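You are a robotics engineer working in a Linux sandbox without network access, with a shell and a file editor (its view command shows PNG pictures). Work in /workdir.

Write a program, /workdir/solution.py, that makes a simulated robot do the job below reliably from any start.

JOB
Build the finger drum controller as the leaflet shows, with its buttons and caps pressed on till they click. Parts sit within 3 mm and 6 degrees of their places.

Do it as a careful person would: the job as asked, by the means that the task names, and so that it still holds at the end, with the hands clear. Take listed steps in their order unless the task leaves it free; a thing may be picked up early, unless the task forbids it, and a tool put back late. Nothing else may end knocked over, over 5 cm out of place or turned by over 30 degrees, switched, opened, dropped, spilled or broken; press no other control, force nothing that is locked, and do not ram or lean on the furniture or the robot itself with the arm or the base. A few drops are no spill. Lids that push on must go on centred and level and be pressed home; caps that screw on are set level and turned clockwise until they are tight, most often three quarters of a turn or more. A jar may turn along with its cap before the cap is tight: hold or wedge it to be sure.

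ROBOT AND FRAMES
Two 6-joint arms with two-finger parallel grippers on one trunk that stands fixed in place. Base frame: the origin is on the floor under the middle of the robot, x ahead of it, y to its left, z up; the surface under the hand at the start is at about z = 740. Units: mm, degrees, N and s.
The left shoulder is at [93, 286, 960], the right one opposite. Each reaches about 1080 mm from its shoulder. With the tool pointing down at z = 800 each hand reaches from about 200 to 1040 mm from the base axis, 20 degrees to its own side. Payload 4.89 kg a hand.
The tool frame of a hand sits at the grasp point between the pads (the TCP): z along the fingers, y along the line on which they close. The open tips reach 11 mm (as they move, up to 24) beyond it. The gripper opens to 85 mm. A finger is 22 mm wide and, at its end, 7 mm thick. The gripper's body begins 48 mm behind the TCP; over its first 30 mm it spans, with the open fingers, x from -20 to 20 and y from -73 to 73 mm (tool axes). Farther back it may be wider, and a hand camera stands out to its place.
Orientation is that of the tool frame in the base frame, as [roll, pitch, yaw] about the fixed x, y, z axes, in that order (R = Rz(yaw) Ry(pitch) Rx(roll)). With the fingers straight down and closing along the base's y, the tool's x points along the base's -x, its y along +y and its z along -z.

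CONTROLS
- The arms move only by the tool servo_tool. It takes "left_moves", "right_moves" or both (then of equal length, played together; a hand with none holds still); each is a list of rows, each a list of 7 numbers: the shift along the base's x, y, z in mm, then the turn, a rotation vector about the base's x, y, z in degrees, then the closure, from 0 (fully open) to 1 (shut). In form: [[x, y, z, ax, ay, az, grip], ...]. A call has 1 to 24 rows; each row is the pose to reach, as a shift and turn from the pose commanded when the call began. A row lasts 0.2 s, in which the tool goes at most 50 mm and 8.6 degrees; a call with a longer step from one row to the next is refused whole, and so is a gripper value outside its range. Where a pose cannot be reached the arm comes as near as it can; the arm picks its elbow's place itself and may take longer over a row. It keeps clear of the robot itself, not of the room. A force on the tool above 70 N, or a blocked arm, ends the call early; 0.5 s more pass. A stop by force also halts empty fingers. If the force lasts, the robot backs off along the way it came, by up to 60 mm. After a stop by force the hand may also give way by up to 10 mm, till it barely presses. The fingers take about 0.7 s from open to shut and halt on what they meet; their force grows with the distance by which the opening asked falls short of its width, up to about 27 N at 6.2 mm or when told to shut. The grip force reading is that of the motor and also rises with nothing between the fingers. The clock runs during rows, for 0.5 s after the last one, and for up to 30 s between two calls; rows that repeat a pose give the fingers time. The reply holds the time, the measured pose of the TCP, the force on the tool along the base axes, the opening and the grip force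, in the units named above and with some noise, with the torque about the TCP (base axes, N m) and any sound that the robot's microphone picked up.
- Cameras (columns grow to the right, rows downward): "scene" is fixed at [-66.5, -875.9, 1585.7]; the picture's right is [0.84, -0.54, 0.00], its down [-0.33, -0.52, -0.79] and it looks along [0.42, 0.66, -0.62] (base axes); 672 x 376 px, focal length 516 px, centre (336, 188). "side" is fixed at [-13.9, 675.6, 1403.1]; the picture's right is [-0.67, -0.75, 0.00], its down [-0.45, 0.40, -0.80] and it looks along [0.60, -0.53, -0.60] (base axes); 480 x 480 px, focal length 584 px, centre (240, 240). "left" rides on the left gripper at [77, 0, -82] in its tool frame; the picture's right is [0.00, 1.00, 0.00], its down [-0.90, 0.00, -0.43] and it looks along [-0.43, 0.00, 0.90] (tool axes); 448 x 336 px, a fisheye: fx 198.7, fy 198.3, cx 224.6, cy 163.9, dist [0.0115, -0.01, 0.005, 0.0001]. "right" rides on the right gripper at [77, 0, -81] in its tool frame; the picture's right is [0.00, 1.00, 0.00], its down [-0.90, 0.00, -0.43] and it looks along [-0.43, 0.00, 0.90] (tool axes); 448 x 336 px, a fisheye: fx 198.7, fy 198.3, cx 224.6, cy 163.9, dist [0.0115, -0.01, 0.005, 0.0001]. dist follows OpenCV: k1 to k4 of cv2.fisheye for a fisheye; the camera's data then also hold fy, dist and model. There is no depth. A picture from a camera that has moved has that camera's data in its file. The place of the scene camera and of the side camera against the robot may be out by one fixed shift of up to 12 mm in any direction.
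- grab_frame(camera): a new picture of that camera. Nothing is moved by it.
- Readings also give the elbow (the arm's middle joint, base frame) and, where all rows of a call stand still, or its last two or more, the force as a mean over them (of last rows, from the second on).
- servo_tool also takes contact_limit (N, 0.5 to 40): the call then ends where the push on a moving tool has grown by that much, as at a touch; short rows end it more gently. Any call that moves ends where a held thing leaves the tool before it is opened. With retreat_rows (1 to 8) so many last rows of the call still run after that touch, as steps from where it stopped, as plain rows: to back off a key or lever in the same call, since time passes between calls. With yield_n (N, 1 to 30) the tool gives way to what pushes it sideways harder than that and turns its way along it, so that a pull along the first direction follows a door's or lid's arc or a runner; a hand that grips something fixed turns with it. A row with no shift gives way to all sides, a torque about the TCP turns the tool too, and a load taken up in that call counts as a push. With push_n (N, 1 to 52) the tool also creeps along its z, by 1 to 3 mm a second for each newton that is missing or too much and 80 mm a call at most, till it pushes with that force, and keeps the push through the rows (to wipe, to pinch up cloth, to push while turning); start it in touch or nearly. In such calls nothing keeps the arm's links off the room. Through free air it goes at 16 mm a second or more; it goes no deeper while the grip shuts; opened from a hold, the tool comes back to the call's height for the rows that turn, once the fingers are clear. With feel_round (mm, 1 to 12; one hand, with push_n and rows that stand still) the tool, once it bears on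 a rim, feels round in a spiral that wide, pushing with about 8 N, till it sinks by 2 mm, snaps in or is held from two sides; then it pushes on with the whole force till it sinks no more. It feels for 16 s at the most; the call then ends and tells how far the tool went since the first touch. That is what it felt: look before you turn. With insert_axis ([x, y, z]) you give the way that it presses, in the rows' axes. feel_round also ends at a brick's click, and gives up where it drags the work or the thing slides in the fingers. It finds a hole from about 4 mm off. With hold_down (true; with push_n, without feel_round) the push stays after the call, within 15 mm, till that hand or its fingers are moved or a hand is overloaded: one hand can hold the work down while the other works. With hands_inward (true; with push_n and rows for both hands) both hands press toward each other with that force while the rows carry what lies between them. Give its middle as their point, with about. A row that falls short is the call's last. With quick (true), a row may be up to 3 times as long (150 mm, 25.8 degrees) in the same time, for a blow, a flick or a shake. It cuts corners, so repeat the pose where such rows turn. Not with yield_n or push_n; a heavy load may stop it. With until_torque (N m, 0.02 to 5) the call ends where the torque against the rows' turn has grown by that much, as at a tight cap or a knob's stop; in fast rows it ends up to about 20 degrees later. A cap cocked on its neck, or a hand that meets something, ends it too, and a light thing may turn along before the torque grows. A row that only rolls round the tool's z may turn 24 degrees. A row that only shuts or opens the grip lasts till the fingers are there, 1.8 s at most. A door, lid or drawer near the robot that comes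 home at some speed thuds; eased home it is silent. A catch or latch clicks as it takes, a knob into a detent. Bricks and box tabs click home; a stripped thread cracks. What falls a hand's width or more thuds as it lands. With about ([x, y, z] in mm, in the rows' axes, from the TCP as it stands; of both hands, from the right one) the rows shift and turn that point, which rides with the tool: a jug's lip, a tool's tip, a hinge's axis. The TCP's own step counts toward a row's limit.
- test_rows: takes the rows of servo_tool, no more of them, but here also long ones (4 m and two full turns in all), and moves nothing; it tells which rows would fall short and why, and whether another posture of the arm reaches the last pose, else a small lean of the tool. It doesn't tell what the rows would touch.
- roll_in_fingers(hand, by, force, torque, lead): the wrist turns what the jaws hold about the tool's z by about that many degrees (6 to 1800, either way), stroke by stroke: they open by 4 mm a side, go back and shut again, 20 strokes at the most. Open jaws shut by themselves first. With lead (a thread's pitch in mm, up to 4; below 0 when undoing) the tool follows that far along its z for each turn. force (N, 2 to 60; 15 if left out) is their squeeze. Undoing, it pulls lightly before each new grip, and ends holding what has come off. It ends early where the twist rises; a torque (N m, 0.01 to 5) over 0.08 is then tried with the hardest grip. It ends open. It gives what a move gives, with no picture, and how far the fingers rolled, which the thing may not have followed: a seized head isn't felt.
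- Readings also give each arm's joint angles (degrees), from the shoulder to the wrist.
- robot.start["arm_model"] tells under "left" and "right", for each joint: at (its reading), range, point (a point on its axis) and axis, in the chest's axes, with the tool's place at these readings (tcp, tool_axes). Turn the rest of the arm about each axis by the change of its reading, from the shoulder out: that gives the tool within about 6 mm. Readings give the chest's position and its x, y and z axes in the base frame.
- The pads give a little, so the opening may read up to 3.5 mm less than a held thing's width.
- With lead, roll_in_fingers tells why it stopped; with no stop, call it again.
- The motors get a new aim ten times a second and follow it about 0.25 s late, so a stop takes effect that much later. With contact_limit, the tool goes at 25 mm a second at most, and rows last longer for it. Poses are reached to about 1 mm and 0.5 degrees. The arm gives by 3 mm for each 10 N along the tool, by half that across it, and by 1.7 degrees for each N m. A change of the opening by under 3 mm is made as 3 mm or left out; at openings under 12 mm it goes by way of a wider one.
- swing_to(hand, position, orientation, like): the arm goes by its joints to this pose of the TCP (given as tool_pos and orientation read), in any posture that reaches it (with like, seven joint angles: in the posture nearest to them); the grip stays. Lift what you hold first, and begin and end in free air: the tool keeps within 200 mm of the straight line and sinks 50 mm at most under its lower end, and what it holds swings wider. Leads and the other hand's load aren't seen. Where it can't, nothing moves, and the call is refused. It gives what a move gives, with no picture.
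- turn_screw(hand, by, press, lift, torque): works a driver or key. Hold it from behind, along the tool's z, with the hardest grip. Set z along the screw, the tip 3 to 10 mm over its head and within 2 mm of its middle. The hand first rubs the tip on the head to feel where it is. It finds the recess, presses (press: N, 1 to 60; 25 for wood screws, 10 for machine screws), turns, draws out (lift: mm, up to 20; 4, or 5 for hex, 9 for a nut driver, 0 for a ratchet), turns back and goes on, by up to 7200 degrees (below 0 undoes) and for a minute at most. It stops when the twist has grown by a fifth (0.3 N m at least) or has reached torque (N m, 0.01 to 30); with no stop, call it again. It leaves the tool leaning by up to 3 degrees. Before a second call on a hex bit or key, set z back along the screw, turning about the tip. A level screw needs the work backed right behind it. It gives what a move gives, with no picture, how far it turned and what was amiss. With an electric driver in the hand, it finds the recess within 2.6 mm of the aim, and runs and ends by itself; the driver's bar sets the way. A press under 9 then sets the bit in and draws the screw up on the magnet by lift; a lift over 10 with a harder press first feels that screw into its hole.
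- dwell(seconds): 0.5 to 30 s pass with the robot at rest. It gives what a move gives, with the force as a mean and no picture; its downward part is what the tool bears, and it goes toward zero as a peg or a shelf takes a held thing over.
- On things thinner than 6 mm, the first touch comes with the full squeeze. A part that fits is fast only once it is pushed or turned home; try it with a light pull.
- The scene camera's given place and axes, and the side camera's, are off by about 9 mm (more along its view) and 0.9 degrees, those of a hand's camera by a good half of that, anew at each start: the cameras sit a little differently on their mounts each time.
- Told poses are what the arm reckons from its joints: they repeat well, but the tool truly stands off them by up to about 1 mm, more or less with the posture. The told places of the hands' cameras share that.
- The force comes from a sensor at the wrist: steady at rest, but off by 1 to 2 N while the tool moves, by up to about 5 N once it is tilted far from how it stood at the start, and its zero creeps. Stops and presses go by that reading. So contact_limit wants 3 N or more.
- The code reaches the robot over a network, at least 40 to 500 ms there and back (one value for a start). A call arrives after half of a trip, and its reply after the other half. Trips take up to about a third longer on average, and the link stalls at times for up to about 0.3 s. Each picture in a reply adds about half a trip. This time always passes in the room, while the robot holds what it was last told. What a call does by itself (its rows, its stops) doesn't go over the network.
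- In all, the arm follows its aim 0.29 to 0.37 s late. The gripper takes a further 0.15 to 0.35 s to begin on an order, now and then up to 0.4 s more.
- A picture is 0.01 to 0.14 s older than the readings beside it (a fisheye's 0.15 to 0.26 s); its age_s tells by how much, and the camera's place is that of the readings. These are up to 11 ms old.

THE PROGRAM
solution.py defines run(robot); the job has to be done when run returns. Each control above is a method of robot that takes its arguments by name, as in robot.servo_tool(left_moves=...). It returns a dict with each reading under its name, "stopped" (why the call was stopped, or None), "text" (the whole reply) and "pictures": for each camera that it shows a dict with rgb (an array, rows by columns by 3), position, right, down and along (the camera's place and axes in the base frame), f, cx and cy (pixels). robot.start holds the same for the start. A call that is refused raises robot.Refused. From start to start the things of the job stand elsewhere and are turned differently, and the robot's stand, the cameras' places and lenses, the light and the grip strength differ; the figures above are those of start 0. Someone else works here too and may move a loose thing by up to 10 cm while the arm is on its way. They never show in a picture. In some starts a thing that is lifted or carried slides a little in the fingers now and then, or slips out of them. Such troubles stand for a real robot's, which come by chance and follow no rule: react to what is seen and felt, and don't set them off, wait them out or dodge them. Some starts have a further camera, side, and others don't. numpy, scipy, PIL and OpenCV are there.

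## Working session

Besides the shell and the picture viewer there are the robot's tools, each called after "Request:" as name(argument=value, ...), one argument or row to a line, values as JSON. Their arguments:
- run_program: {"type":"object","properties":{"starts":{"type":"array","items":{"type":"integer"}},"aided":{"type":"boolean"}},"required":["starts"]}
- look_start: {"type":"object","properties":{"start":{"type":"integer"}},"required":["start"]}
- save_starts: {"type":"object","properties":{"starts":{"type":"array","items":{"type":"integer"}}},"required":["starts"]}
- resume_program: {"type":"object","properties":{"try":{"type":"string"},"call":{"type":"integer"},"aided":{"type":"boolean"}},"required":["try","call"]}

Start 0 reads:
t: 0.0
left_tool_pos: [622.6, 419.6, 1096.4]
left_orientation: [-180.0, 0.0, 179.8]
left_wrist_force: [0.0, 0.0, 0.0]
left_torque: [0.0, 0.0, 0.0]
left_opening: 85.1
left_finger_force: 0.1
left_joint angles: [-13.8, 7.7, 0.0, 88.5, 96.2, 90.0, -13.9]
left_elbow: [116.9, 427.0, 1381.0]
right_tool_pos: [533.6, -171.1, 1050.9]
right_orientation: [180.0, 0.1, -180.0]
right_wrist_force: [0.0, 0.0, 0.0]
right_torque: [0.0, 0.0, 0.0]
right_opening: 85.1
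right_finger_force: 0.0
right_joint angles: [13.2, 4.9, 0.0, 98.5, 103.5, 90.0, 13.2]
right_elbow: [93.1, -405.2, 1383.0]
chest position: [0.0, 0.1, 960.0]
chest axes: [[1.0, -0.0004, 0.0], [0.0004, 1.0, 0.0], [0.0, 0.0, 1.0]]
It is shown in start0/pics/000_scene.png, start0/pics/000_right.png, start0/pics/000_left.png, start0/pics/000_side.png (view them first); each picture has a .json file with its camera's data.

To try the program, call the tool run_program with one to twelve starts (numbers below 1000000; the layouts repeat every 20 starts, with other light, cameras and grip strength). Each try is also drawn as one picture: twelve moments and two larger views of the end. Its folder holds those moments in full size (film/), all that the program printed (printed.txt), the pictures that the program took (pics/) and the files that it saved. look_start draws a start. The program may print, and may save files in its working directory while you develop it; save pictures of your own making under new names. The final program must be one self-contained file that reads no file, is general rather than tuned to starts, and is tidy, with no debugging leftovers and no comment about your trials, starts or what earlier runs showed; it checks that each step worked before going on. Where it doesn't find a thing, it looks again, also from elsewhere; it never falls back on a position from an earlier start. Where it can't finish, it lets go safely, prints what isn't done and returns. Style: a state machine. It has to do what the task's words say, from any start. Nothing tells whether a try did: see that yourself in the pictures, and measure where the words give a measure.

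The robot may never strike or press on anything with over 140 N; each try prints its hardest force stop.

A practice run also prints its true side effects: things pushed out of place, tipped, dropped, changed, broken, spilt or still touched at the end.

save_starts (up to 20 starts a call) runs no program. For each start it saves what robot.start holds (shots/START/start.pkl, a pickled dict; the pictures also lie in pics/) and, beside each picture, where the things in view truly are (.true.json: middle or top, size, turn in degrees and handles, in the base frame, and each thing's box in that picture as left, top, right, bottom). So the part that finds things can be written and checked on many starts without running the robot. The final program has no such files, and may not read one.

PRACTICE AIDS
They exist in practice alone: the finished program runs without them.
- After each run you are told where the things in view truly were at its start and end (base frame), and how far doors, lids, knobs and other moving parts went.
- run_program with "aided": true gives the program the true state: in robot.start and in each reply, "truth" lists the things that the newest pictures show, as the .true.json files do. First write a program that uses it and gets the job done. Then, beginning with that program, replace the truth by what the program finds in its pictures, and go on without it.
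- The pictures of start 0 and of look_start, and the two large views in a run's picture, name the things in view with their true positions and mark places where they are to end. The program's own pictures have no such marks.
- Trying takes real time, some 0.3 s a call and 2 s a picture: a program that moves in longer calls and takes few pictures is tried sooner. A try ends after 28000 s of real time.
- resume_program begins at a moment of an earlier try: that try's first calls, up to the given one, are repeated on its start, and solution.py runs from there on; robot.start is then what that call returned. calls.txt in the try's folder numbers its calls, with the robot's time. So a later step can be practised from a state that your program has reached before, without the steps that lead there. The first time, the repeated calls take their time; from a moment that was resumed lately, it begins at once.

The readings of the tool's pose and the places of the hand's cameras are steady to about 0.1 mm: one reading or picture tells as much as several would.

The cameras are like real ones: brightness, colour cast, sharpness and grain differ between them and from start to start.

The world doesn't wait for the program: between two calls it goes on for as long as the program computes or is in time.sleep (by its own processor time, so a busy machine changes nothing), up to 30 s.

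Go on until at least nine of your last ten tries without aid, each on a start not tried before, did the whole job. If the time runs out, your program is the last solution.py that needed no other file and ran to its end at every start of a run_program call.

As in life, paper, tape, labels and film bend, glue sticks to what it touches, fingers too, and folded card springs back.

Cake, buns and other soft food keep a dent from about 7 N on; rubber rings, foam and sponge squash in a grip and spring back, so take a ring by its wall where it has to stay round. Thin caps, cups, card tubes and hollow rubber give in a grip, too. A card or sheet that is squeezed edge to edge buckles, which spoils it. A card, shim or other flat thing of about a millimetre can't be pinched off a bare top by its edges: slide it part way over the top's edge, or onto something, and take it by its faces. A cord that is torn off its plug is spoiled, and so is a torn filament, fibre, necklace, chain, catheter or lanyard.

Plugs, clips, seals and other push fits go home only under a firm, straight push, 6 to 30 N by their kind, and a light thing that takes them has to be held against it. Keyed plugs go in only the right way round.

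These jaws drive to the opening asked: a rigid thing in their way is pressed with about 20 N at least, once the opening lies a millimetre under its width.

```bash
cd /workdir; ls -laR . | head -50; cat start0/pics/*.json | head -200; nproc; free -g; python3 -c "import cv2, scipy, numpy, sys; print(cv2.__version__, scipy.__version__, numpy.__version__, sys.version)"; pip list 2>/dev/null
```

```text
.:
total 16
drwxr-xr-x  4 agent agent 4096 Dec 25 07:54 .
drwxr-xr-x 22 root  root  4096 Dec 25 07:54 ..
drwxr-xr-x  2 agent agent 4096 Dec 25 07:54 pics
drwxr-xr-x  3 agent agent 4096 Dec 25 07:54 start0

./pics:
total 8
drwxr-xr-x 2 agent agent 4096 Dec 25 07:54 .
drwxr-xr-x 4 agent agent 4096 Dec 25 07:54 ..

./start0:
total 12
drwxr-xr-x 3 agent agent 4096 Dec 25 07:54 .
drwxr-xr-x 4 agent agent 4096 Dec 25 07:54 ..
drwxr-xr-x 2 agent agent 4096 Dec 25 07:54 pics

./start0/pics:
total 1256
drwxr-xr-x 2 agent agent   4096 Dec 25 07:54 .
drwxr-xr-x 3 agent agent   4096 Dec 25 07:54 ..
-rw-r--r-- 1 agent agent    268 Jan  1  1970 000_left.json
-rw-r--r-- 1 agent agent 252724 Jan  1  1970 000_left.png
-rw-r--r-- 1 agent agent    258 Jan  1  1970 000_right.json
-rw-r--r-- 1 agent agent 209634 Jan  1  1970 000_right.png
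-rw-r--r-- 1 agent agent    197 Jan  1  1970 000_scene.json
-rw-r--r-- 1 agent agent 417122 Jan  1  1970 000_scene.png
-rw-r--r-- 1 agent agent    191 Jan  1  1970 000_side.json
-rw-r--r-- 1 agent agent 376282 Jan  1  1970 000_side.png
{"position": [545.4, 419.7, 1177.9], "right": [0.0023, 1.0, -0.0011], "down": [0.9032, -0.0016, 0.4291], "along": [0.4291, -0.0019, -0.9032], "f": 198.7, "cx": 224.6, "cy": 163.9, "fy": 198.3, "dist": [0.0115, -0.01, 0.005, 0.0001], "model": "fisheye", "age_s": 0.242}{"position": [456.6, -171.7, 1131.7], "right": [0.0, 1.0, 0.0], "down": [0.9019, -0.0001, 0.4319], "along": [0.4319, 0.0, -0.9019], "f": 198.7, "cx": 224.6, "cy": 163.9, "fy": 198.3, "dist": [0.0115, -0.01, 0.005, 0.0001], "model": "fisheye", "age_s": 0.248}{"position": [-66.5, -875.9, 1585.7], "right": [0.8427, -0.5384, 0.0], "down": [-0.3313, -0.5185, -0.7883], "along": [0.4244, 0.6643, -0.6153], "f": 516.5, "cx": 336.0, "cy": 188.0, "age_s": 0.116}{"position": [-13.9, 675.6, 1403.1], "right": [-0.6668, -0.7452, 0.0], "down": [-0.4471, 0.4, -0.8], "along": [0.5962, -0.5335, -0.5999], "f": 583.8, "cx": 240.0, "cy": 240.0, "age_s": 0.077}2
               total        used        free      shared  buff/cache   available
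Mem:               3           0           3           0           0           3
Swap:              0           0           0
4.12.0 1.16.1 2.3.5 3.13.15 (main, Aug  5 2026, 12:25:43) [GCC 15.3.0]
```

View /workdir/start0/pics/000_scene.png

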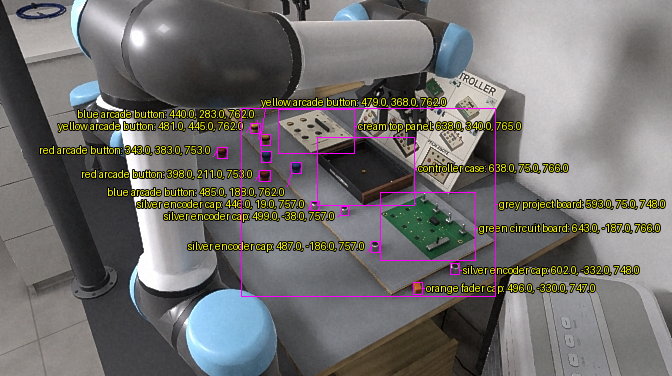

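View /workdir/start0/pics/000_right.png

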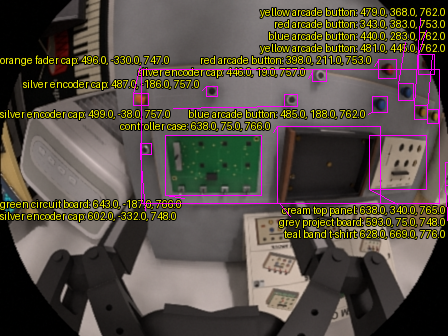

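View /workdir/start0/pics/000_left.png

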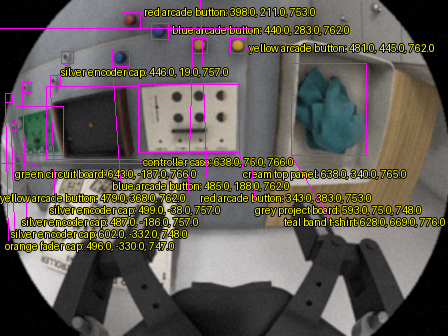

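View /workdir/start0/pics/000_side.png

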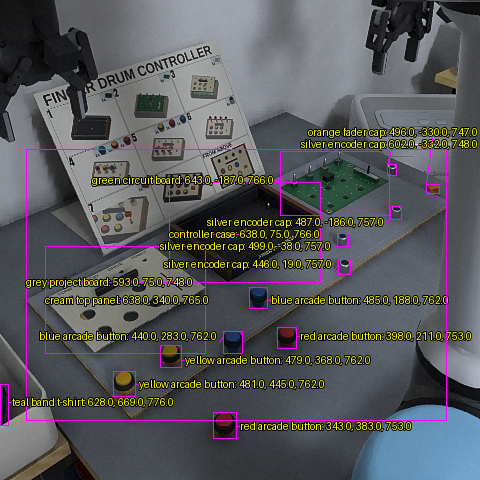

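Request:
save_starts(
  starts=[0,1,2,3,4,5,6,7,8,9,10,11,12,13,14,15,16,17,18,19],
)

```text
shots/0: start.pkl, pics/000_scene.true.json, pics/000_right.true.json, pics/000_left.true.json, pics/000_side.true.json
shots/1: start.pkl, pics/000_scene.true.json, pics/000_right.true.json, pics/000_left.true.json, pics/000_side.true.json
shots/2: start.pkl, pics/000_scene.true.json, pics/000_right.true.json, pics/000_left.true.json, pics/000_side.true.json
shots/3: start.pkl, pics/000_scene.true.json, pics/000_right.true.json, pics/000_left.true.json, pics/000_side.true.json
shots/4: start.pkl, pics/000_scene.true.json, pics/000_right.true.json, pics/000_left.true.json, pics/000_side.true.json
shots/5: start.pkl, pics/000_scene.true.json, pics/000_right.true.json, pics/000_left.true.json, pics/000_side.true.json
shots/6: start.pkl, pics/000_scene.true.json, pics/000_right.true.json, pics/000_left.true.json, pics/000_side.true.json
shots/7: start.pkl, pics/000_scene.true.json, pics/000_right.true.json, pics/000_left.true.json, pics/000_side.true.json
shots/8: start.pkl, pics/000_scene.true.json, pics/000_right.true.json, pics/000_left.true.json, pics/000_side.true.json
shots/9: start.pkl, pics/000_scene.true.json, pics/000_right.true.json, pics/000_left.true.json, pics/000_side.true.json
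shots/10: start.pkl, pics/000_scene.true.json, pics/000_right.true.json, pics/000_left.true.json, pics/000_side.true.json
shots/11: start.pkl, pics/000_scene.true.json, pics/000_right.true.json, pics/000_left.true.json, pics/000_side.true.json
shots/12: start.pkl, pics/000_scene.true.json, pics/000_right.true.json, pics/000_left.true.json, pics/000_side.true.json
shots/13: start.pkl, pics/000_scene.true.json, pics/000_right.true.json, pics/000_left.true.json, pics/000_side.true.json
shots/14: start.pkl, pics/000_scene.true.json, pics/000_right.true.json, pics/000_left.true.json, pics/000_side.true.json
shots/15: start.pkl, pics/000_scene.true.json, pics/000_right.true.json, pics/000_left.true.json, pics/000_side.true.json
shots/16: start.pkl, pics/000_scene.true.json, pics/000_right.true.json, pics/000_left.true.json, pics/000_side.true.json
shots/17: start.pkl, pics/000_scene.true.json, pics/000_right.true.json, pics/000_left.true.json, pics/000_side.true.json
shots/18: start.pkl, pics/000_scene.true.json, pics/000_right.true.json, pics/000_left.true.json, pics/000_side.true.json
shots/19: start.pkl, pics/000_scene.true.json, pics/000_right.true.json, pics/000_left.true.json, pics/000_side.true.json
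```

```bash
cd /workdir; ls -la shots/0 shots/0/pics; cat shots/0/pics/000_side.true.json; echo; python3 -c "
import pickle
d=pickle.load(open('shots/0/start.pkl','rb'))
for k,v in d.items():
    if k=='pictures':
        for c,p in v.items(): print(c,{a:(b if a!='rgb' else b.shape) for a,b in p.items()})
    else: print(k,repr(v))
"
```

```text
shots/0:
total 2316
drwxr-xr-x  3 agent agent    4096 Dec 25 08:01 .
drwxr-xr-x 22 agent agent    4096 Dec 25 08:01 ..
drwxr-xr-x  2 agent agent    4096 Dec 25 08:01 pics
-rw-r--r--  1 agent agent 2357588 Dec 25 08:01 start.pkl

shots/0/pics:
total 1216
drwxr-xr-x 2 agent agent   4096 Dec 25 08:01 .
drwxr-xr-x 3 agent agent   4096 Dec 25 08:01 ..
-rw-r--r-- 1 agent agent    268 Jan  1  1970 000_left.json
-rw-r--r-- 1 agent agent 239267 Jan  1  1970 000_left.png
-rw-r--r-- 1 agent agent   3025 Jan  1  1970 000_left.true.json
-rw-r--r-- 1 agent agent    258 Jan  1  1970 000_right.json
-rw-r--r-- 1 agent agent 187847 Jan  1  1970 000_right.png
-rw-r--r-- 1 agent agent   3049 Jan  1  1970 000_right.true.json
-rw-r--r-- 1 agent agent    197 Jan  1  1970 000_scene.json
-rw-r--r-- 1 agent agent 409443 Jan  1  1970 000_scene.png
-rw-r--r-- 1 agent agent   3033 Jan  1  1970 000_scene.true.json
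-rw-r--r-- 1 agent agent    191 Jan  1  1970 000_side.json
-rw-r--r-- 1 agent agent 361738 Jan  1  1970 000_side.png
-rw-r--r-- 1 agent agent   3056 Jan  1  1970 000_side.true.json
{"time_s": 0.0, "things": [{"name": "controller case", "centre": [638.0, 75.0, 766.0], "size": [232.0, 163.0, 34.0], "yaw": -90.0, "tilt": 0, "foot_top_z": [749.0, 783.0], "box": [169, 182, 320, 282]}, {"name": "green circuit board", "centre": [643.0, -187.0, 766.0], "size": [194.0, 138.0, 34.0], "yaw": -90.0, "tilt": 0, "foot_top_z": [749.0, 783.0], "box": [280, 151, 389, 215]}, {"name": "cream top panel", "centre": [638.0, 340.0, 765.0], "size": [210.0, 152.0, 17.0], "yaw": -90.0, "tilt": 0, "foot_top_z": [757.0, 774.0], "box": [45, 246, 205, 353]}, {"name": "red arcade button", "centre": [398.0, 211.0, 753.0], "size": [29.0, 29.0, 27.0], "yaw": -78.0, "tilt": 0, "foot_top_z": [740.0, 767.0], "box": [277, 327, 296, 348]}, {"name": "yellow arcade button", "centre": [481.0, 445.0, 762.0], "size": [29.0, 29.0, 27.0], "yaw": -136.0, "tilt": 0, "foot_top_z": [749.0, 776.0], "box": [113, 371, 135, 396]}, {"name": "blue arcade button", "centre": [485.0, 188.0, 762.0], "size": [29.0, 29.0, 27.0], "yaw": 68.0, "tilt": 0, "foot_top_z": [749.0, 776.0], "box": [249, 287, 267, 308]}, {"name": "blue arcade button", "centre": [440.0, 283.0, 762.0], "size": [29.0, 29.0, 27.0], "yaw": -104.0, "tilt": 0, "foot_top_z": [749.0, 776.0], "box": [223, 331, 242, 353]}, {"name": "red arcade button", "centre": [343.0, 383.0, 753.0], "size": [29.0, 29.0, 27.0], "yaw": -106.0, "tilt": 0, "foot_top_z": [740.0, 767.0], "box": [213, 412, 236, 438]}, {"name": "yellow arcade button", "centre": [479.0, 368.0, 762.0], "size": [29.0, 29.0, 27.0], "yaw": -158.0, "tilt": 0, "foot_top_z": [749.0, 776.0], "box": [160, 345, 181, 367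]}, {"name": "silver encoder cap", "centre": [446.0, 19.0, 757.0], "size": [19.0, 19.0, 17.0], "yaw": 40.0, "tilt": 0, "foot_top_z": [749.0, 766.0], "box": [338, 259, 350, 274]}, {"name": "silver encoder cap", "centre": [499.0, -38.0, 757.0], "size": [19.0, 19.0, 17.0], "yaw": 178.0, "tilt": 0, "foot_top_z": [749.0, 766.0], "box": [337, 233, 348, 246]}, {"name": "silver encoder cap", "centre": [487.0, -186.0, 757.0], "size": [19.0, 19.0, 17.0], "yaw": 116.0, "tilt": 0, "foot_top_z": [749.0, 766.0], "box": [390, 206, 401, 219]}, {"name": "silver encoder cap", "centre": [602.0, -332.0, 748.0], "size": [19.0, 19.0, 17.0], "yaw": 87.0, "tilt": 0, "foot_top_z": [740.0, 757.0], "box": [387, 164, 396, 175]}, {"name": "orange fader cap", "centre": [496.0, -330.0, 747.0], "size": [22.0, 14.0, 14.0], "yaw": -115.0, "tilt": 90, "foot_top_z": [740.0, 754.0], "box": [426, 184, 439, 193]}, {"name": "grey project board", "centre": [593.0, 75.0, 748.0], "size": [780.0, 310.0, 17.0], "yaw": -90.0, "tilt": 0, "foot_top_z": [740.0, 757.0], "box": [26, 149, 446, 420]}, {"name": "teal band t-shirt", "centre": [628.0, 669.0, 776.0], "corners": [[593.0, 569.0, 746.0], [727.0, 739.0, 748.0], [678.0, 770.0, 748.0], [510.0, 621.0, 752.0]], "top_z": 855.0, "own_corners": [[623.0, 748.0, 745.0], [631.0, 676.0, 745.0], [529.0, 619.0, 745.0], [704.0, 723.0, 745.0]], "lies_open": 0.21, "neck": [605.0, 585.0, 749.0], "box": [0, 384, 8, 425]}]}
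stopped None
text 't: 0.0\nleft_tool_pos: [622.6, 419.6, 1096.4]\nleft_orientation: [-180.0, 0.0, 179.8]\nleft_wrist_force: [0.0, 0.0, 0.0]\nleft_torque: [0.0, 0.0, 0.0]\nleft_opening: 85.1\nleft_finger_force: 0.1\nleft_joint angles: [-13.8, 7.7, 0.0, 88.5, 96.2, 90.0, -13.9]\nleft_elbow: [116.9, 427.0, 1381.0]\nright_tool_pos: [533.6, -171.1, 1050.9]\nright_orientation: [180.0, 0.1, -180.0]\nright_wrist_force: [0.0, 0.0, 0.0]\nright_torque: [0.0, 0.0, 0.0]\nright_opening: 85.1\nright_finger_force: 0.0\nright_joint angles: [13.2, 4.9, 0.0, 98.5, 103.5, 90.0, 13.2]\nright_elbow: [93.1, -405.2, 1383.0]\nchest position: [0.0, 0.1, 960.0]\nchest axes: [[1.0, -0.0004, 0.0], [0.0004, 1.0, 0.0], [0.0, 0.0, 1.0]]'
t 0.0
left_tool_pos [622.6, 419.6, 1096.4]
left_orientation [-180.0, 0.0, 179.8]
left_wrist_force [0.0, 0.0, 0.0]
left_torque [0.0, 0.0, 0.0]
left_opening 85.1
left_finger_force 0.1
left_joint angles [-13.8, 7.7, 0.0, 88.5, 96.2, 90.0, -13.9]
left_elbow [116.9, 427.0, 1381.0]
right_tool_pos [533.6, -171.1, 1050.9]
right_orientation [180.0, 0.1, -180.0]
right_wrist_force [0.0, 0.0, 0.0]
right_torque [0.0, 0.0, 0.0]
right_opening 85.1
right_finger_force 0.0
right_joint angles [13.2, 4.9, 0.0, 98.5, 103.5, 90.0, 13.2]
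right_elbow [93.1, -405.2, 1383.0]
chest position [0.0, 0.1, 960.0]
chest axes [[1.0, -0.0004, 0.0], [0.0004, 1.0, 0.0], [0.0, 0.0, 1.0]]
scene {'position': array([ -66.5, -875.9, 1585.7]), 'right': array([ 0.8427, -0.5384,  0.    ]), 'down': array([-0.3313, -0.5185, -0.7883]), 'along': array([ 0.4244,  0.6643, -0.6153]), 'f': 516.5, 'cx': 336.0, 'cy': 188.0, 'age_s': 0.116, 'rgb': (376, 672, 3)}
right {'position': array([ 456.6, -171.7, 1131.7]), 'right': array([0., 1., 0.]), 'down': array([ 9.019e-01, -1.000e-04,  4.319e-01]), 'along': array([ 0.4319,  0.    , -0.9019]), 'f': 198.7, 'cx': 224.6, 'cy': 163.9, 'fy': 198.3, 'dist': array([ 0.0115, -0.01  ,  0.005 ,  0.0001]), 'model': 'fisheye', 'age_s': 0.248, 'rgb': (336, 448, 3)}
left {'position': array([ 545.4,  419.7, 1177.9]), 'right': array([ 0.0023,  1.    , -0.0011]), 'down': array([ 0.9032, -0.0016,  0.4291]), 'along': array([ 0.4291, -0.0019, -0.9032]), 'f': 198.7, 'cx': 224.6, 'cy': 163.9, 'fy': 198.3, 'dist': array([ 0.0115, -0.01  ,  0.005 ,  0.0001]), 'model': 'fisheye', 'age_s': 0.242, 'rgb': (336, 448, 3)}
side {'position': array([ -13.9,  675.6, 1403.1]), 'right': array([-0.6668, -0.7452,  0.    ]), 'down': array([-0.4471,  0.4   , -0.8   ]), 'along': array([ 0.5962, -0.5335, -0.5999]), 'f': 583.8, 'cx': 240.0, 'cy': 240.0, 'age_s': 0.077, 'rgb': (480, 480, 3)}
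arm_model {'left': {'at': [-13.77, 7.68, 0.0, 88.54, 96.17, 89.99, -13.9], 'range': [[-170.0, 170.0], [-95.0, 112.0], [0.0, 0.0], [2.0, 164.0], [-66.0, 273.0], [-170.0, 170.0], [-175.0, 175.0]], 'point': [[60.0, 420.0, 0.0], [92.9, 286.0, 0.0], [92.9, 286.0, 0.0], [116.9, 426.7, 421.2], [495.3, 519.5, 378.7], [525.6, 396.1, 378.7], [622.6, 419.9, 278.6]], 'axis': [[0.0, 0.0, -1.0], [-0.238, 0.9713, 0.0], [0.0, 0.0, 0.0], [-0.238, 0.9713, 0.0], [0.238, -0.9713, 0.0], [0.9713, 0.238, -0.0008], [0.0007, 0.0004, 1.0]], 'slides': [False, False, False, False, False, False, False], 'tcp': [622.5, 419.8, 136.6], 'tool_axes': [[-1.0, 0.0023, 0.0007], [0.0023, 1.0, -0.0004], [-0.0007, -0.0004, -1.0]]}, 'right': {'at': [13.22, 4.88, 0.0, 98.5, 103.51, 89.99, 13.22], 'range': [[-170.0, 170.0], [-95.0, 112.0], [0.0, 0.0], [2.0, 164.0], [-66.0, 273.0], [-170.0, 170.0], [-175.0, 175.0]], 'point': [[60.0, -420.0, 0.0], [28.4, -285.7, 0.0], [28.4, -285.7, 0.0], [93.6, -404.9, 423.5], [464.9, -317.7, 332.7], [435.8, -194.0, 332.7], [533.4, -171.1, 232.9]], 'axis': [[0.0, 0.0, 1.0], [-0.2288, 0.9735, 0.0], [0.0, 0.0, 0.0], [-0.2288, 0.9735, 0.0], [0.2288, -0.9735, 0.0], [-0.9735, -0.2288, -0.0021], [0.002, 0.0007, -1.0]], 'slides': [False, False, False, False, False, False, False], 'tcp': [533.6, -171.0, 90.9], 'tool_axes': [[-1.0, 0.0, -0.002], [0.0, 1.0, 0.0007], [0.002, 0.0007, -1.0]]}}
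```

```bash
cd /workdir; mkdir -p w; cat > w/sum.py <<'E'
import json,pickle,glob
for s in range(20):
    d=pickle.load(open(f'shots/{s}/start.pkl','rb'))
    print('==',s,d['left_tool_pos'],d['left_orientation'],d['right_tool_pos'],d['right_orientation'],d['chest position'],d['chest axes'][0],list(d['pictures']))
    seen={}
    for f in glob.glob(f'shots/{s}/pics/*.true.json'):
        for t in json.load(open(f))['things']:
            seen[(t['name'],tuple(t['centre']))]=t
    for k,t in sorted(seen.items()):
        print('  ',t['name'],[int(x) for x in t['centre']],t.get('size'),t.get('yaw'),t.get('tilt'),t.get('foot_top_z'))
E
python3 w/sum.py | head -130
```

```text
== 0 [622.6, 419.6, 1096.4] [-180.0, 0.0, 179.8] [533.6, -171.1, 1050.9] [180.0, 0.1, -180.0] [0.0, 0.1, 960.0] [1.0, -0.0004, 0.0] ['scene', 'right', 'left', 'side']
   blue arcade button [440, 283, 762] [29.0, 29.0, 27.0] -104.0 0 [749.0, 776.0]
   blue arcade button [485, 188, 762] [29.0, 29.0, 27.0] 68.0 0 [749.0, 776.0]
   controller case [638, 75, 766] [232.0, 163.0, 34.0] -90.0 0 [749.0, 783.0]
   cream top panel [638, 340, 765] [210.0, 152.0, 17.0] -90.0 0 [757.0, 774.0]
   green circuit board [643, -187, 766] [194.0, 138.0, 34.0] -90.0 0 [749.0, 783.0]
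   grey project board [593, 75, 748] [780.0, 310.0, 17.0] -90.0 0 [740.0, 757.0]
   orange fader cap [496, -330, 747] [22.0, 14.0, 14.0] -115.0 90 [740.0, 754.0]
   red arcade button [343, 383, 753] [29.0, 29.0, 27.0] -106.0 0 [740.0, 767.0]
   red arcade button [398, 211, 753] [29.0, 29.0, 27.0] -78.0 0 [740.0, 767.0]
   silver encoder cap [446, 19, 757] [19.0, 19.0, 17.0] 40.0 0 [749.0, 766.0]
   silver encoder cap [487, -186, 757] [19.0, 19.0, 17.0] 116.0 0 [749.0, 766.0]
   silver encoder cap [499, -38, 757] [19.0, 19.0, 17.0] 178.0 0 [749.0, 766.0]
   silver encoder cap [602, -332, 748] [19.0, 19.0, 17.0] 87.0 0 [740.0, 757.0]
   teal band t-shirt [628, 669, 776] None None None None
   yellow arcade button [479, 368, 762] [29.0, 29.0, 27.0] -158.0 0 [749.0, 776.0]
   yellow arcade button [481, 445, 762] [29.0, 29.0, 27.0] -136.0 0 [749.0, 776.0]
== 1 [602.7, 226.5, 1006.8] [180.0, 0.0, -180.0] [599.6, -259.0, 1006.2] [-180.0, 0.0, 179.9] [-0.0, 0.1, 960.1] [1.0, -0.0004, 0.0] ['scene', 'right', 'left', 'side']
   blue arcade button [413, 37, 753] [29.0, 29.0, 27.0] -52.0 0 [740.0, 767.0]
   blue arcade button [417, 225, 754] [29.0, 29.0, 27.0] -136.0 77 [734.0, 773.0]
   controller case [689, -16, 766] [232.0, 163.0, 34.0] -104.0 0 [749.0, 783.0]
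   cream top panel [700, 243, 765] [210.0, 152.0, 17.0] -90.0 0 [757.0, 774.0]
   green circuit board [707, -284, 766] [194.0, 138.0, 34.0] -90.0 0 [749.0, 783.0]
   grey project board [656, -22, 748] [780.0, 310.0, 17.0] -90.0 0 [740.0, 757.0]
   orange fader cap [465, -431, 747] [22.0, 14.0, 14.0] 143.0 0 [740.0, 754.0]
   red arcade button [419, 122, 754] [29.0, 29.0, 27.0] -99.0 76 [731.0, 777.0]
   red arcade button [551, 83, 762] [29.0, 29.0, 27.0] -90.0 0 [749.0, 776.0]
   silver encoder cap [404, -18, 748] [19.0, 19.0, 17.0] -44.0 0 [740.0, 757.0]
   silver encoder cap [417, -272, 748] [19.0, 19.0, 17.0] 150.0 0 [740.0, 757.0]
   silver encoder cap [439, -231, 748] [19.0, 19.0, 17.0] -2.0 0 [740.0, 757.0]
   silver encoder cap [587, -182, 757] [19.0, 19.0, 17.0] 1.0 0 [749.0, 766.0]
   teal band t-shirt [678, 569, 776] None None None None
   yellow arcade button [447, 314, 753] [29.0, 29.0, 27.0] -81.0 180 [740.0, 767.0]
   yellow arcade button [551, 143, 762] [29.0, 29.0, 27.0] -90.0 0 [749.0, 776.0]
== 2 [712.0, 371.6, 1036.7] [179.9, -0.1, 179.9] [613.8, -302.8, 1065.6] [180.0, 0.0, 179.9] [0.2, 0.1, 960.0] [1.0, -0.0004, 0.0] ['scene', 'right', 'left', 'side']
   blue arcade button [392, 75, 753] [29.0, 29.0, 27.0] -66.0 0 [740.0, 767.0]
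   blue arcade button [508, 24, 762] [29.0, 29.0, 27.0] 121.0 0 [749.0, 776.0]
   controller case [665, 18, 766] [232.0, 163.0, 34.0] 85.0 0 [749.0, 783.0]
   cream top panel [638, 290, 765] [210.0, 152.0, 17.0] -90.0 0 [757.0, 774.0]
   green circuit board [643, -237, 766] [194.0, 138.0, 34.0] -90.0 0 [749.0, 783.0]
   orange fader cap [386, -304, 747] [22.0, 14.0, 14.0] 96.0 0 [740.0, 754.0]
   red arcade button [352, 213, 753] [29.0, 29.0, 27.0] 105.0 0 [740.0, 767.0]
   red arcade button [528, 104, 762] [29.0, 29.0, 27.0] -32.0 0 [749.0, 776.0]
   shirt basket [618, 622, 785] [300.0, 250.0, 90.0] 180.0 0 [740.0, 830.0]
   silver encoder cap [412, -245, 748] [19.0, 19.0, 17.0] -145.0 0 [740.0, 757.0]
   silver encoder cap [451, -143, 757] [19.0, 19.0, 17.0] -4.0 0 [749.0, 766.0]
   silver encoder cap [461, 42, 757] [19.0, 19.0, 17.0] -105.0 0 [749.0, 766.0]
   silver encoder cap [476, -199, 757] [19.0, 19.0, 17.0] -70.0 0 [749.0, 766.0]
   teal band t-shirt [628, 619, 776] None None None None
   yellow arcade button [453, 244, 762] [29.0, 29.0, 27.0] -17.0 0 [749.0, 776.0]
   yellow arcade button [467, 395, 762] [29.0, 29.0, 27.0] -121.0 0 [749.0, 776.0]
== 3 [494.0, 381.7, 1054.3] [179.9, 0.0, 180.0] [558.1, -48.2, 1093.2] [179.8, 0.0, 179.9] [0.0, 0.1, 959.9] [1.0, -0.0004, 0.0] ['scene', 'right', 'left', 'side']
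   blue arcade button [300, 274, 753] [29.0, 29.0, 27.0] -173.0 0 [740.0, 767.0]
   blue arcade button [367, 305, 753] [29.0, 29.0, 27.0] 159.0 0 [740.0, 767.0]
   controller case [638, 125, 766] [232.0, 163.0, 34.0] -90.0 0 [749.0, 783.0]
   controller leaflet [868, 37, 873] [420.0, 193.0, 265.0] -92.0 0 [740.0, 1005.0]
   cream top panel [638, 390, 765] [210.0, 152.0, 17.0] -90.0 0 [757.0, 774.0]
   green circuit board [643, -137, 766] [194.0, 138.0, 34.0] -90.0 0 [749.0, 783.0]
   grey project board [593, 125, 748] [780.0, 310.0, 17.0] -90.0 0 [740.0, 757.0]
   orange fader cap [385, -241, 747] [22.0, 14.0, 14.0] 127.0 0 [740.0, 754.0]
   red arcade button [366, 240, 753] [29.0, 29.0, 27.0] 41.0 0 [740.0, 767.0]
   red arcade button [490, 343, 762] [29.0, 29.0, 27.0] 38.0 0 [749.0, 776.0]
   silver encoder cap [382, -84, 748] [19.0, 19.0, 17.0] 175.0 0 [740.0, 757.0]
   silver encoder cap [484, 68, 757] [19.0, 19.0, 17.0] 134.0 0 [749.0, 766.0]
   silver encoder cap [498, -192, 757] [19.0, 19.0, 17.0] -76.0 0 [749.0, 766.0]
   silver encoder cap [511, -11, 757] [19.0, 19.0, 17.0] 114.0 0 [749.0, 766.0]
   yellow arcade button [380, 449, 753] [29.0, 29.0, 27.0] -145.0 0 [740.0, 767.0]
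   yellow arcade button [391, 171, 753] [29.0, 29.0, 27.0] -11.0 0 [740.0, 767.0]
== 4 [647.7, 308.6, 1015.0] [179.9, -0.1, 180.0] [676.7, -324.4, 1072.8] [-179.8, 0.0, -179.9] [-0.1, 0.0, 959.9] [1.0, -0.0004, 0.0] ['scene', 'right', 'left', 'side']
   blue arcade button [484, 325, 762] [29.0, 29.0, 27.0] -35.0 0 [749.0, 776.0]
   blue arcade button [501, 37, 762] [29.0, 29.0, 27.0] -124.0 0 [749.0, 776.0]
   controller case [644, 48, 766] [232.0, 163.0, 34.0] -90.0 0 [749.0, 783.0]
   cream top panel [644, 313, 765] [210.0, 152.0, 17.0] -90.0 0 [757.0, 774.0]
   green circuit board [649, -214, 766] [194.0, 138.0, 34.0] -90.0 0 [749.0, 783.0]
   grey project board [599, 48, 748] [780.0, 310.0, 17.0] -90.0 0 [740.0, 757.0]
   orange fader cap [383, -332, 747] [22.0, 14.0, 14.0] -127.0 0 [740.0, 754.0]
   red arcade button [396, 113, 753] [29.0, 29.0, 27.0] -110.0 0 [740.0, 767.0]
   red arcade button [414, 203, 753] [29.0, 29.0, 27.0] 115.0 0 [740.0, 767.0]
   silver encoder cap [360, -6, 748] [19.0, 19.0, 17.0] -116.0 0 [740.0, 757.0]
   silver encoder cap [389, -244, 748] [19.0, 19.0, 17.0] -77.0 0 [740.0, 757.0]
   silver encoder cap [470, -194, 757] [19.0, 19.0, 17.0] -99.0 0 [749.0, 766.0]
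   silver encoder cap [534, -40, 757] [19.0, 19.0, 17.0] -145.0 0 [749.0, 766.0]
   teal band t-shirt [628, 619, 776] None None None None
   yellow arcade button [349, 242, 753] [29.0, 29.0, 27.0] -115.0 0 [740.0, 767.0]
   yellow arcade button [491, 424, 762] [29.0, 29.0, 27.0] 146.0 0 [749.0, 776.0]
== 5 [620.9, 336.3, 1012.6] [-180.0, 0.0, -180.0] [586.5, -231.9, 1093.4] [-180.0, 0.1, -180.0] [0.2, -0.2, 960.1] [1.0, -0.0004, 0.0] ['scene', 'right', 'left', 'side']
   blue arcade button [542, 151, 762] [29.0, 29.0, 27.0] 0.0 0 [749.0, 776.0]
   blue arcade button [543, 308, 762] [29.0, 29.0, 27.0] -161.0 0 [749.0, 776.0]
   controller case [738, 25, 766] [232.0, 163.0, 34.0] -90.0 0 [749.0, 783.0]
   cream top panel [738, 290, 765] [210.0, 152.0, 17.0] -90.0 0 [757.0, 774.0]
   green circuit board [743, -237, 766] [194.0, 138.0, 34.0] -90.0 0 [749.0, 783.0]
   orange fader cap [580, -349, 756] [22.0, 14.0, 14.0] 28.0 0 [749.0, 763.0]
   red arcade button [426, 144, 753] [29.0, 29.0, 27.0] 33.0 0 [740.0, 767.0]
   red arcade button [598, 183, 762] [29.0, 29.0, 27.0] 168.0 0 [749.0, 776.0]
   shirt basket [718, 622, 785] [300.0, 250.0, 90.0] 180.0 0 [740.0, 830.0]
   silver encoder cap [477, -235, 748] [19.0, 19.0, 17.0] 11.0 0 [740.0, 757.0]
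   silver encoder cap [485, -144, 748] [19.0, 19.0, 17.0] 143.0 0 [740.0, 757.0]
   silver encoder cap [561, -168, 757] [19.0, 19.0, 17.0] -23.0 0 [749.0, 766.0]
   silver encoder cap [588, -26, 757] [19.0, 19.0, 17.0] 38.0 0 [749.0, 766.0]
   teal band t-shirt [728, 619, 776] None None None None
   yellow arcade button [394, 368, 753] [29.0, 29.0, 27.0] 146.0 0 [740.0, 767.0]
   yellow arcade button [578, 102, 762] [29.0, 29.0, 27.0] -2.0 0 [749.0, 776.0]
== 6 [663.5, 433.6, 1049.2] [180.0, 0.0, 180.0] [627.1, -148.3, 1013.1] [-180.0, 0.0, 179.9] [-0.2, -0.2, 959.9] [1.0, -0.0004, 0.0] ['scene', 'right', 'left', 'side']
   blue arcade button [540, 352, 762] [29.0, 29.0, 27.0] 41.0 0 [749.0, 776.0]
   blue arcade button [594, 140, 762] [29.0, 29.0, 27.0] -123.0 0 [749.0, 776.0]
   controller case [718, 76, 766] [232.0, 163.0, 34.0] -86.0 0 [749.0, 783.0]
   cream top panel [738, 340, 765] [210.0, 152.0, 17.0] -90.0 0 [757.0, 774.0]
   green circuit board [743, -187, 766] [194.0, 138.0, 34.0] -90.0 0 [749.0, 783.0]
   grey project board [693, 75, 748] [780.0, 310.0, 17.0] -90.0 0 [740.0, 757.0]
   orange fader cap [559, -307, 756] [22.0, 14.0, 14.0] -20.0 0 [749.0, 763.0]
   red arcade button [540, 276, 762] [29.0, 29.0, 27.0] 129.0 0 [749.0, 776.0]
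   red arcade button [588, 360, 762] [29.0, 29.0, 27.0] -90.0 0 [749.0, 776.0]
   silver encoder cap [475, -94, 748] [19.0, 19.0, 17.0] -57.0 0 [740.0, 757.0]
   silver encoder cap [496, -6, 748] [19.0, 19.0, 17.0] 100.0 0 [740.0, 757.0]
   silver encoder cap [503, -158, 748] [19.0, 19.0, 17.0] 69.0 0 [740.0, 757.0]
   silver encoder cap [573, -115, 757] [19.0, 19.0, 17.0] -128.0 0 [749.0, 766.0]
   teal band t-shirt [728, 669, 776] None None None None
   yellow arcade button [405, 413, 753] [29.0, 29.0, 27.0] -30.0 0 [740.0, 767.0]
   yellow arcade button [490, 214, 753] [29.0, 29.0, 27.0] -97.0 0 [740.0, 767.0]
== 7 [625.3, 362.1, 1053.6] [180.0, 0.0, 180.0] [588.2, -195.7, 1001.3] [-180.0, -0.1, 179.9] [-0.1, -0.0, 960.1] [1.0, -0.0004, 0.0] ['scene', 'right', 'left', 'side']
   blue arcade button [589, 284, 762] [29.0, 29.0, 27.0] 139.0 0 [749.0, 776.0]
   blue arcade button [634, 123, 762] [29.0, 29.0, 27.0] 35.0 0 [749.0, 776.0]
   controller case [792, -4, 766] [232.0, 163.0, 34.0] 180.0 0 [749.0, 783.0]
   cream top panel [788, 290, 765] [210.0, 152.0, 17.0] -90.0 0 [757.0, 774.0]
   green circuit board [793, -237, 766] [194.0, 138.0, 34.0] -90.0 0 [749.0, 783.0]
   grey project board [743, 25, 748] [780.0, 310.0, 17.0] -90.0 0 [740.0, 757.0]
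   orange fader cap [583, -385, 747] [22.0, 14.0, 14.0] -139.0 0 [740.0, 754.0]
   red arcade button [507, 142, 753] [29.0, 29.0, 27.0] -170.0 0 [740.0, 767.0]
   red arcade button [531, 204, 753] [29.0, 29.0, 27.0] -17.0 0 [740.0, 767.0]
   silver encoder cap [496, -80, 748] [19.0, 19.0, 17.0] 109.0 0 [740.0, 757.0]Traceback (most recent call last):
  File "/workdir/w/sum.py", line 10, in <module>
    print('  ',t['name'],[int(x) for x in t['centre']],t.get('size'),t.get('yaw'),t.get('tilt'),t.get('foot_top_z'))
    ~~~~~^^^^^^^^^^^^^^^^^^^^^^^^^^^^^^^^^^^^^^^^^^^^^^^^^^^^^^^^^^^^^^^^^^^^^^^^^^^^^^^^^^^^^^^^^^^^^^^^^^^^^^^^^^^
BrokenPipeError: [Errno 32] Broken pipe
```

```bash
cd /workdir; python3 -c "
import cv2,numpy as np
ims=[cv2.imread(f'shots/{s}/pics/000_side.png') for s in range(20)]
print([i is not None for i in ims])
for k in range(2):
    rows=[np.hstack([ims[k*6+r*3+c] for c in range(3)]) for r in range(2)]
    cv2.imwrite(f'w/side{k}.png',np.vstack(rows))
i=ims[0][30:260,20:290]
cv2.imwrite('w/leaf0.png',cv2.resize(i,None,fx=4,fy=4,interpolation=cv2.INTER_CUBIC))
"
```

```text
[True, True, True, True, True, True, True, True, True, True, True, True, True, True, True, True, True, True, True, True]
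```

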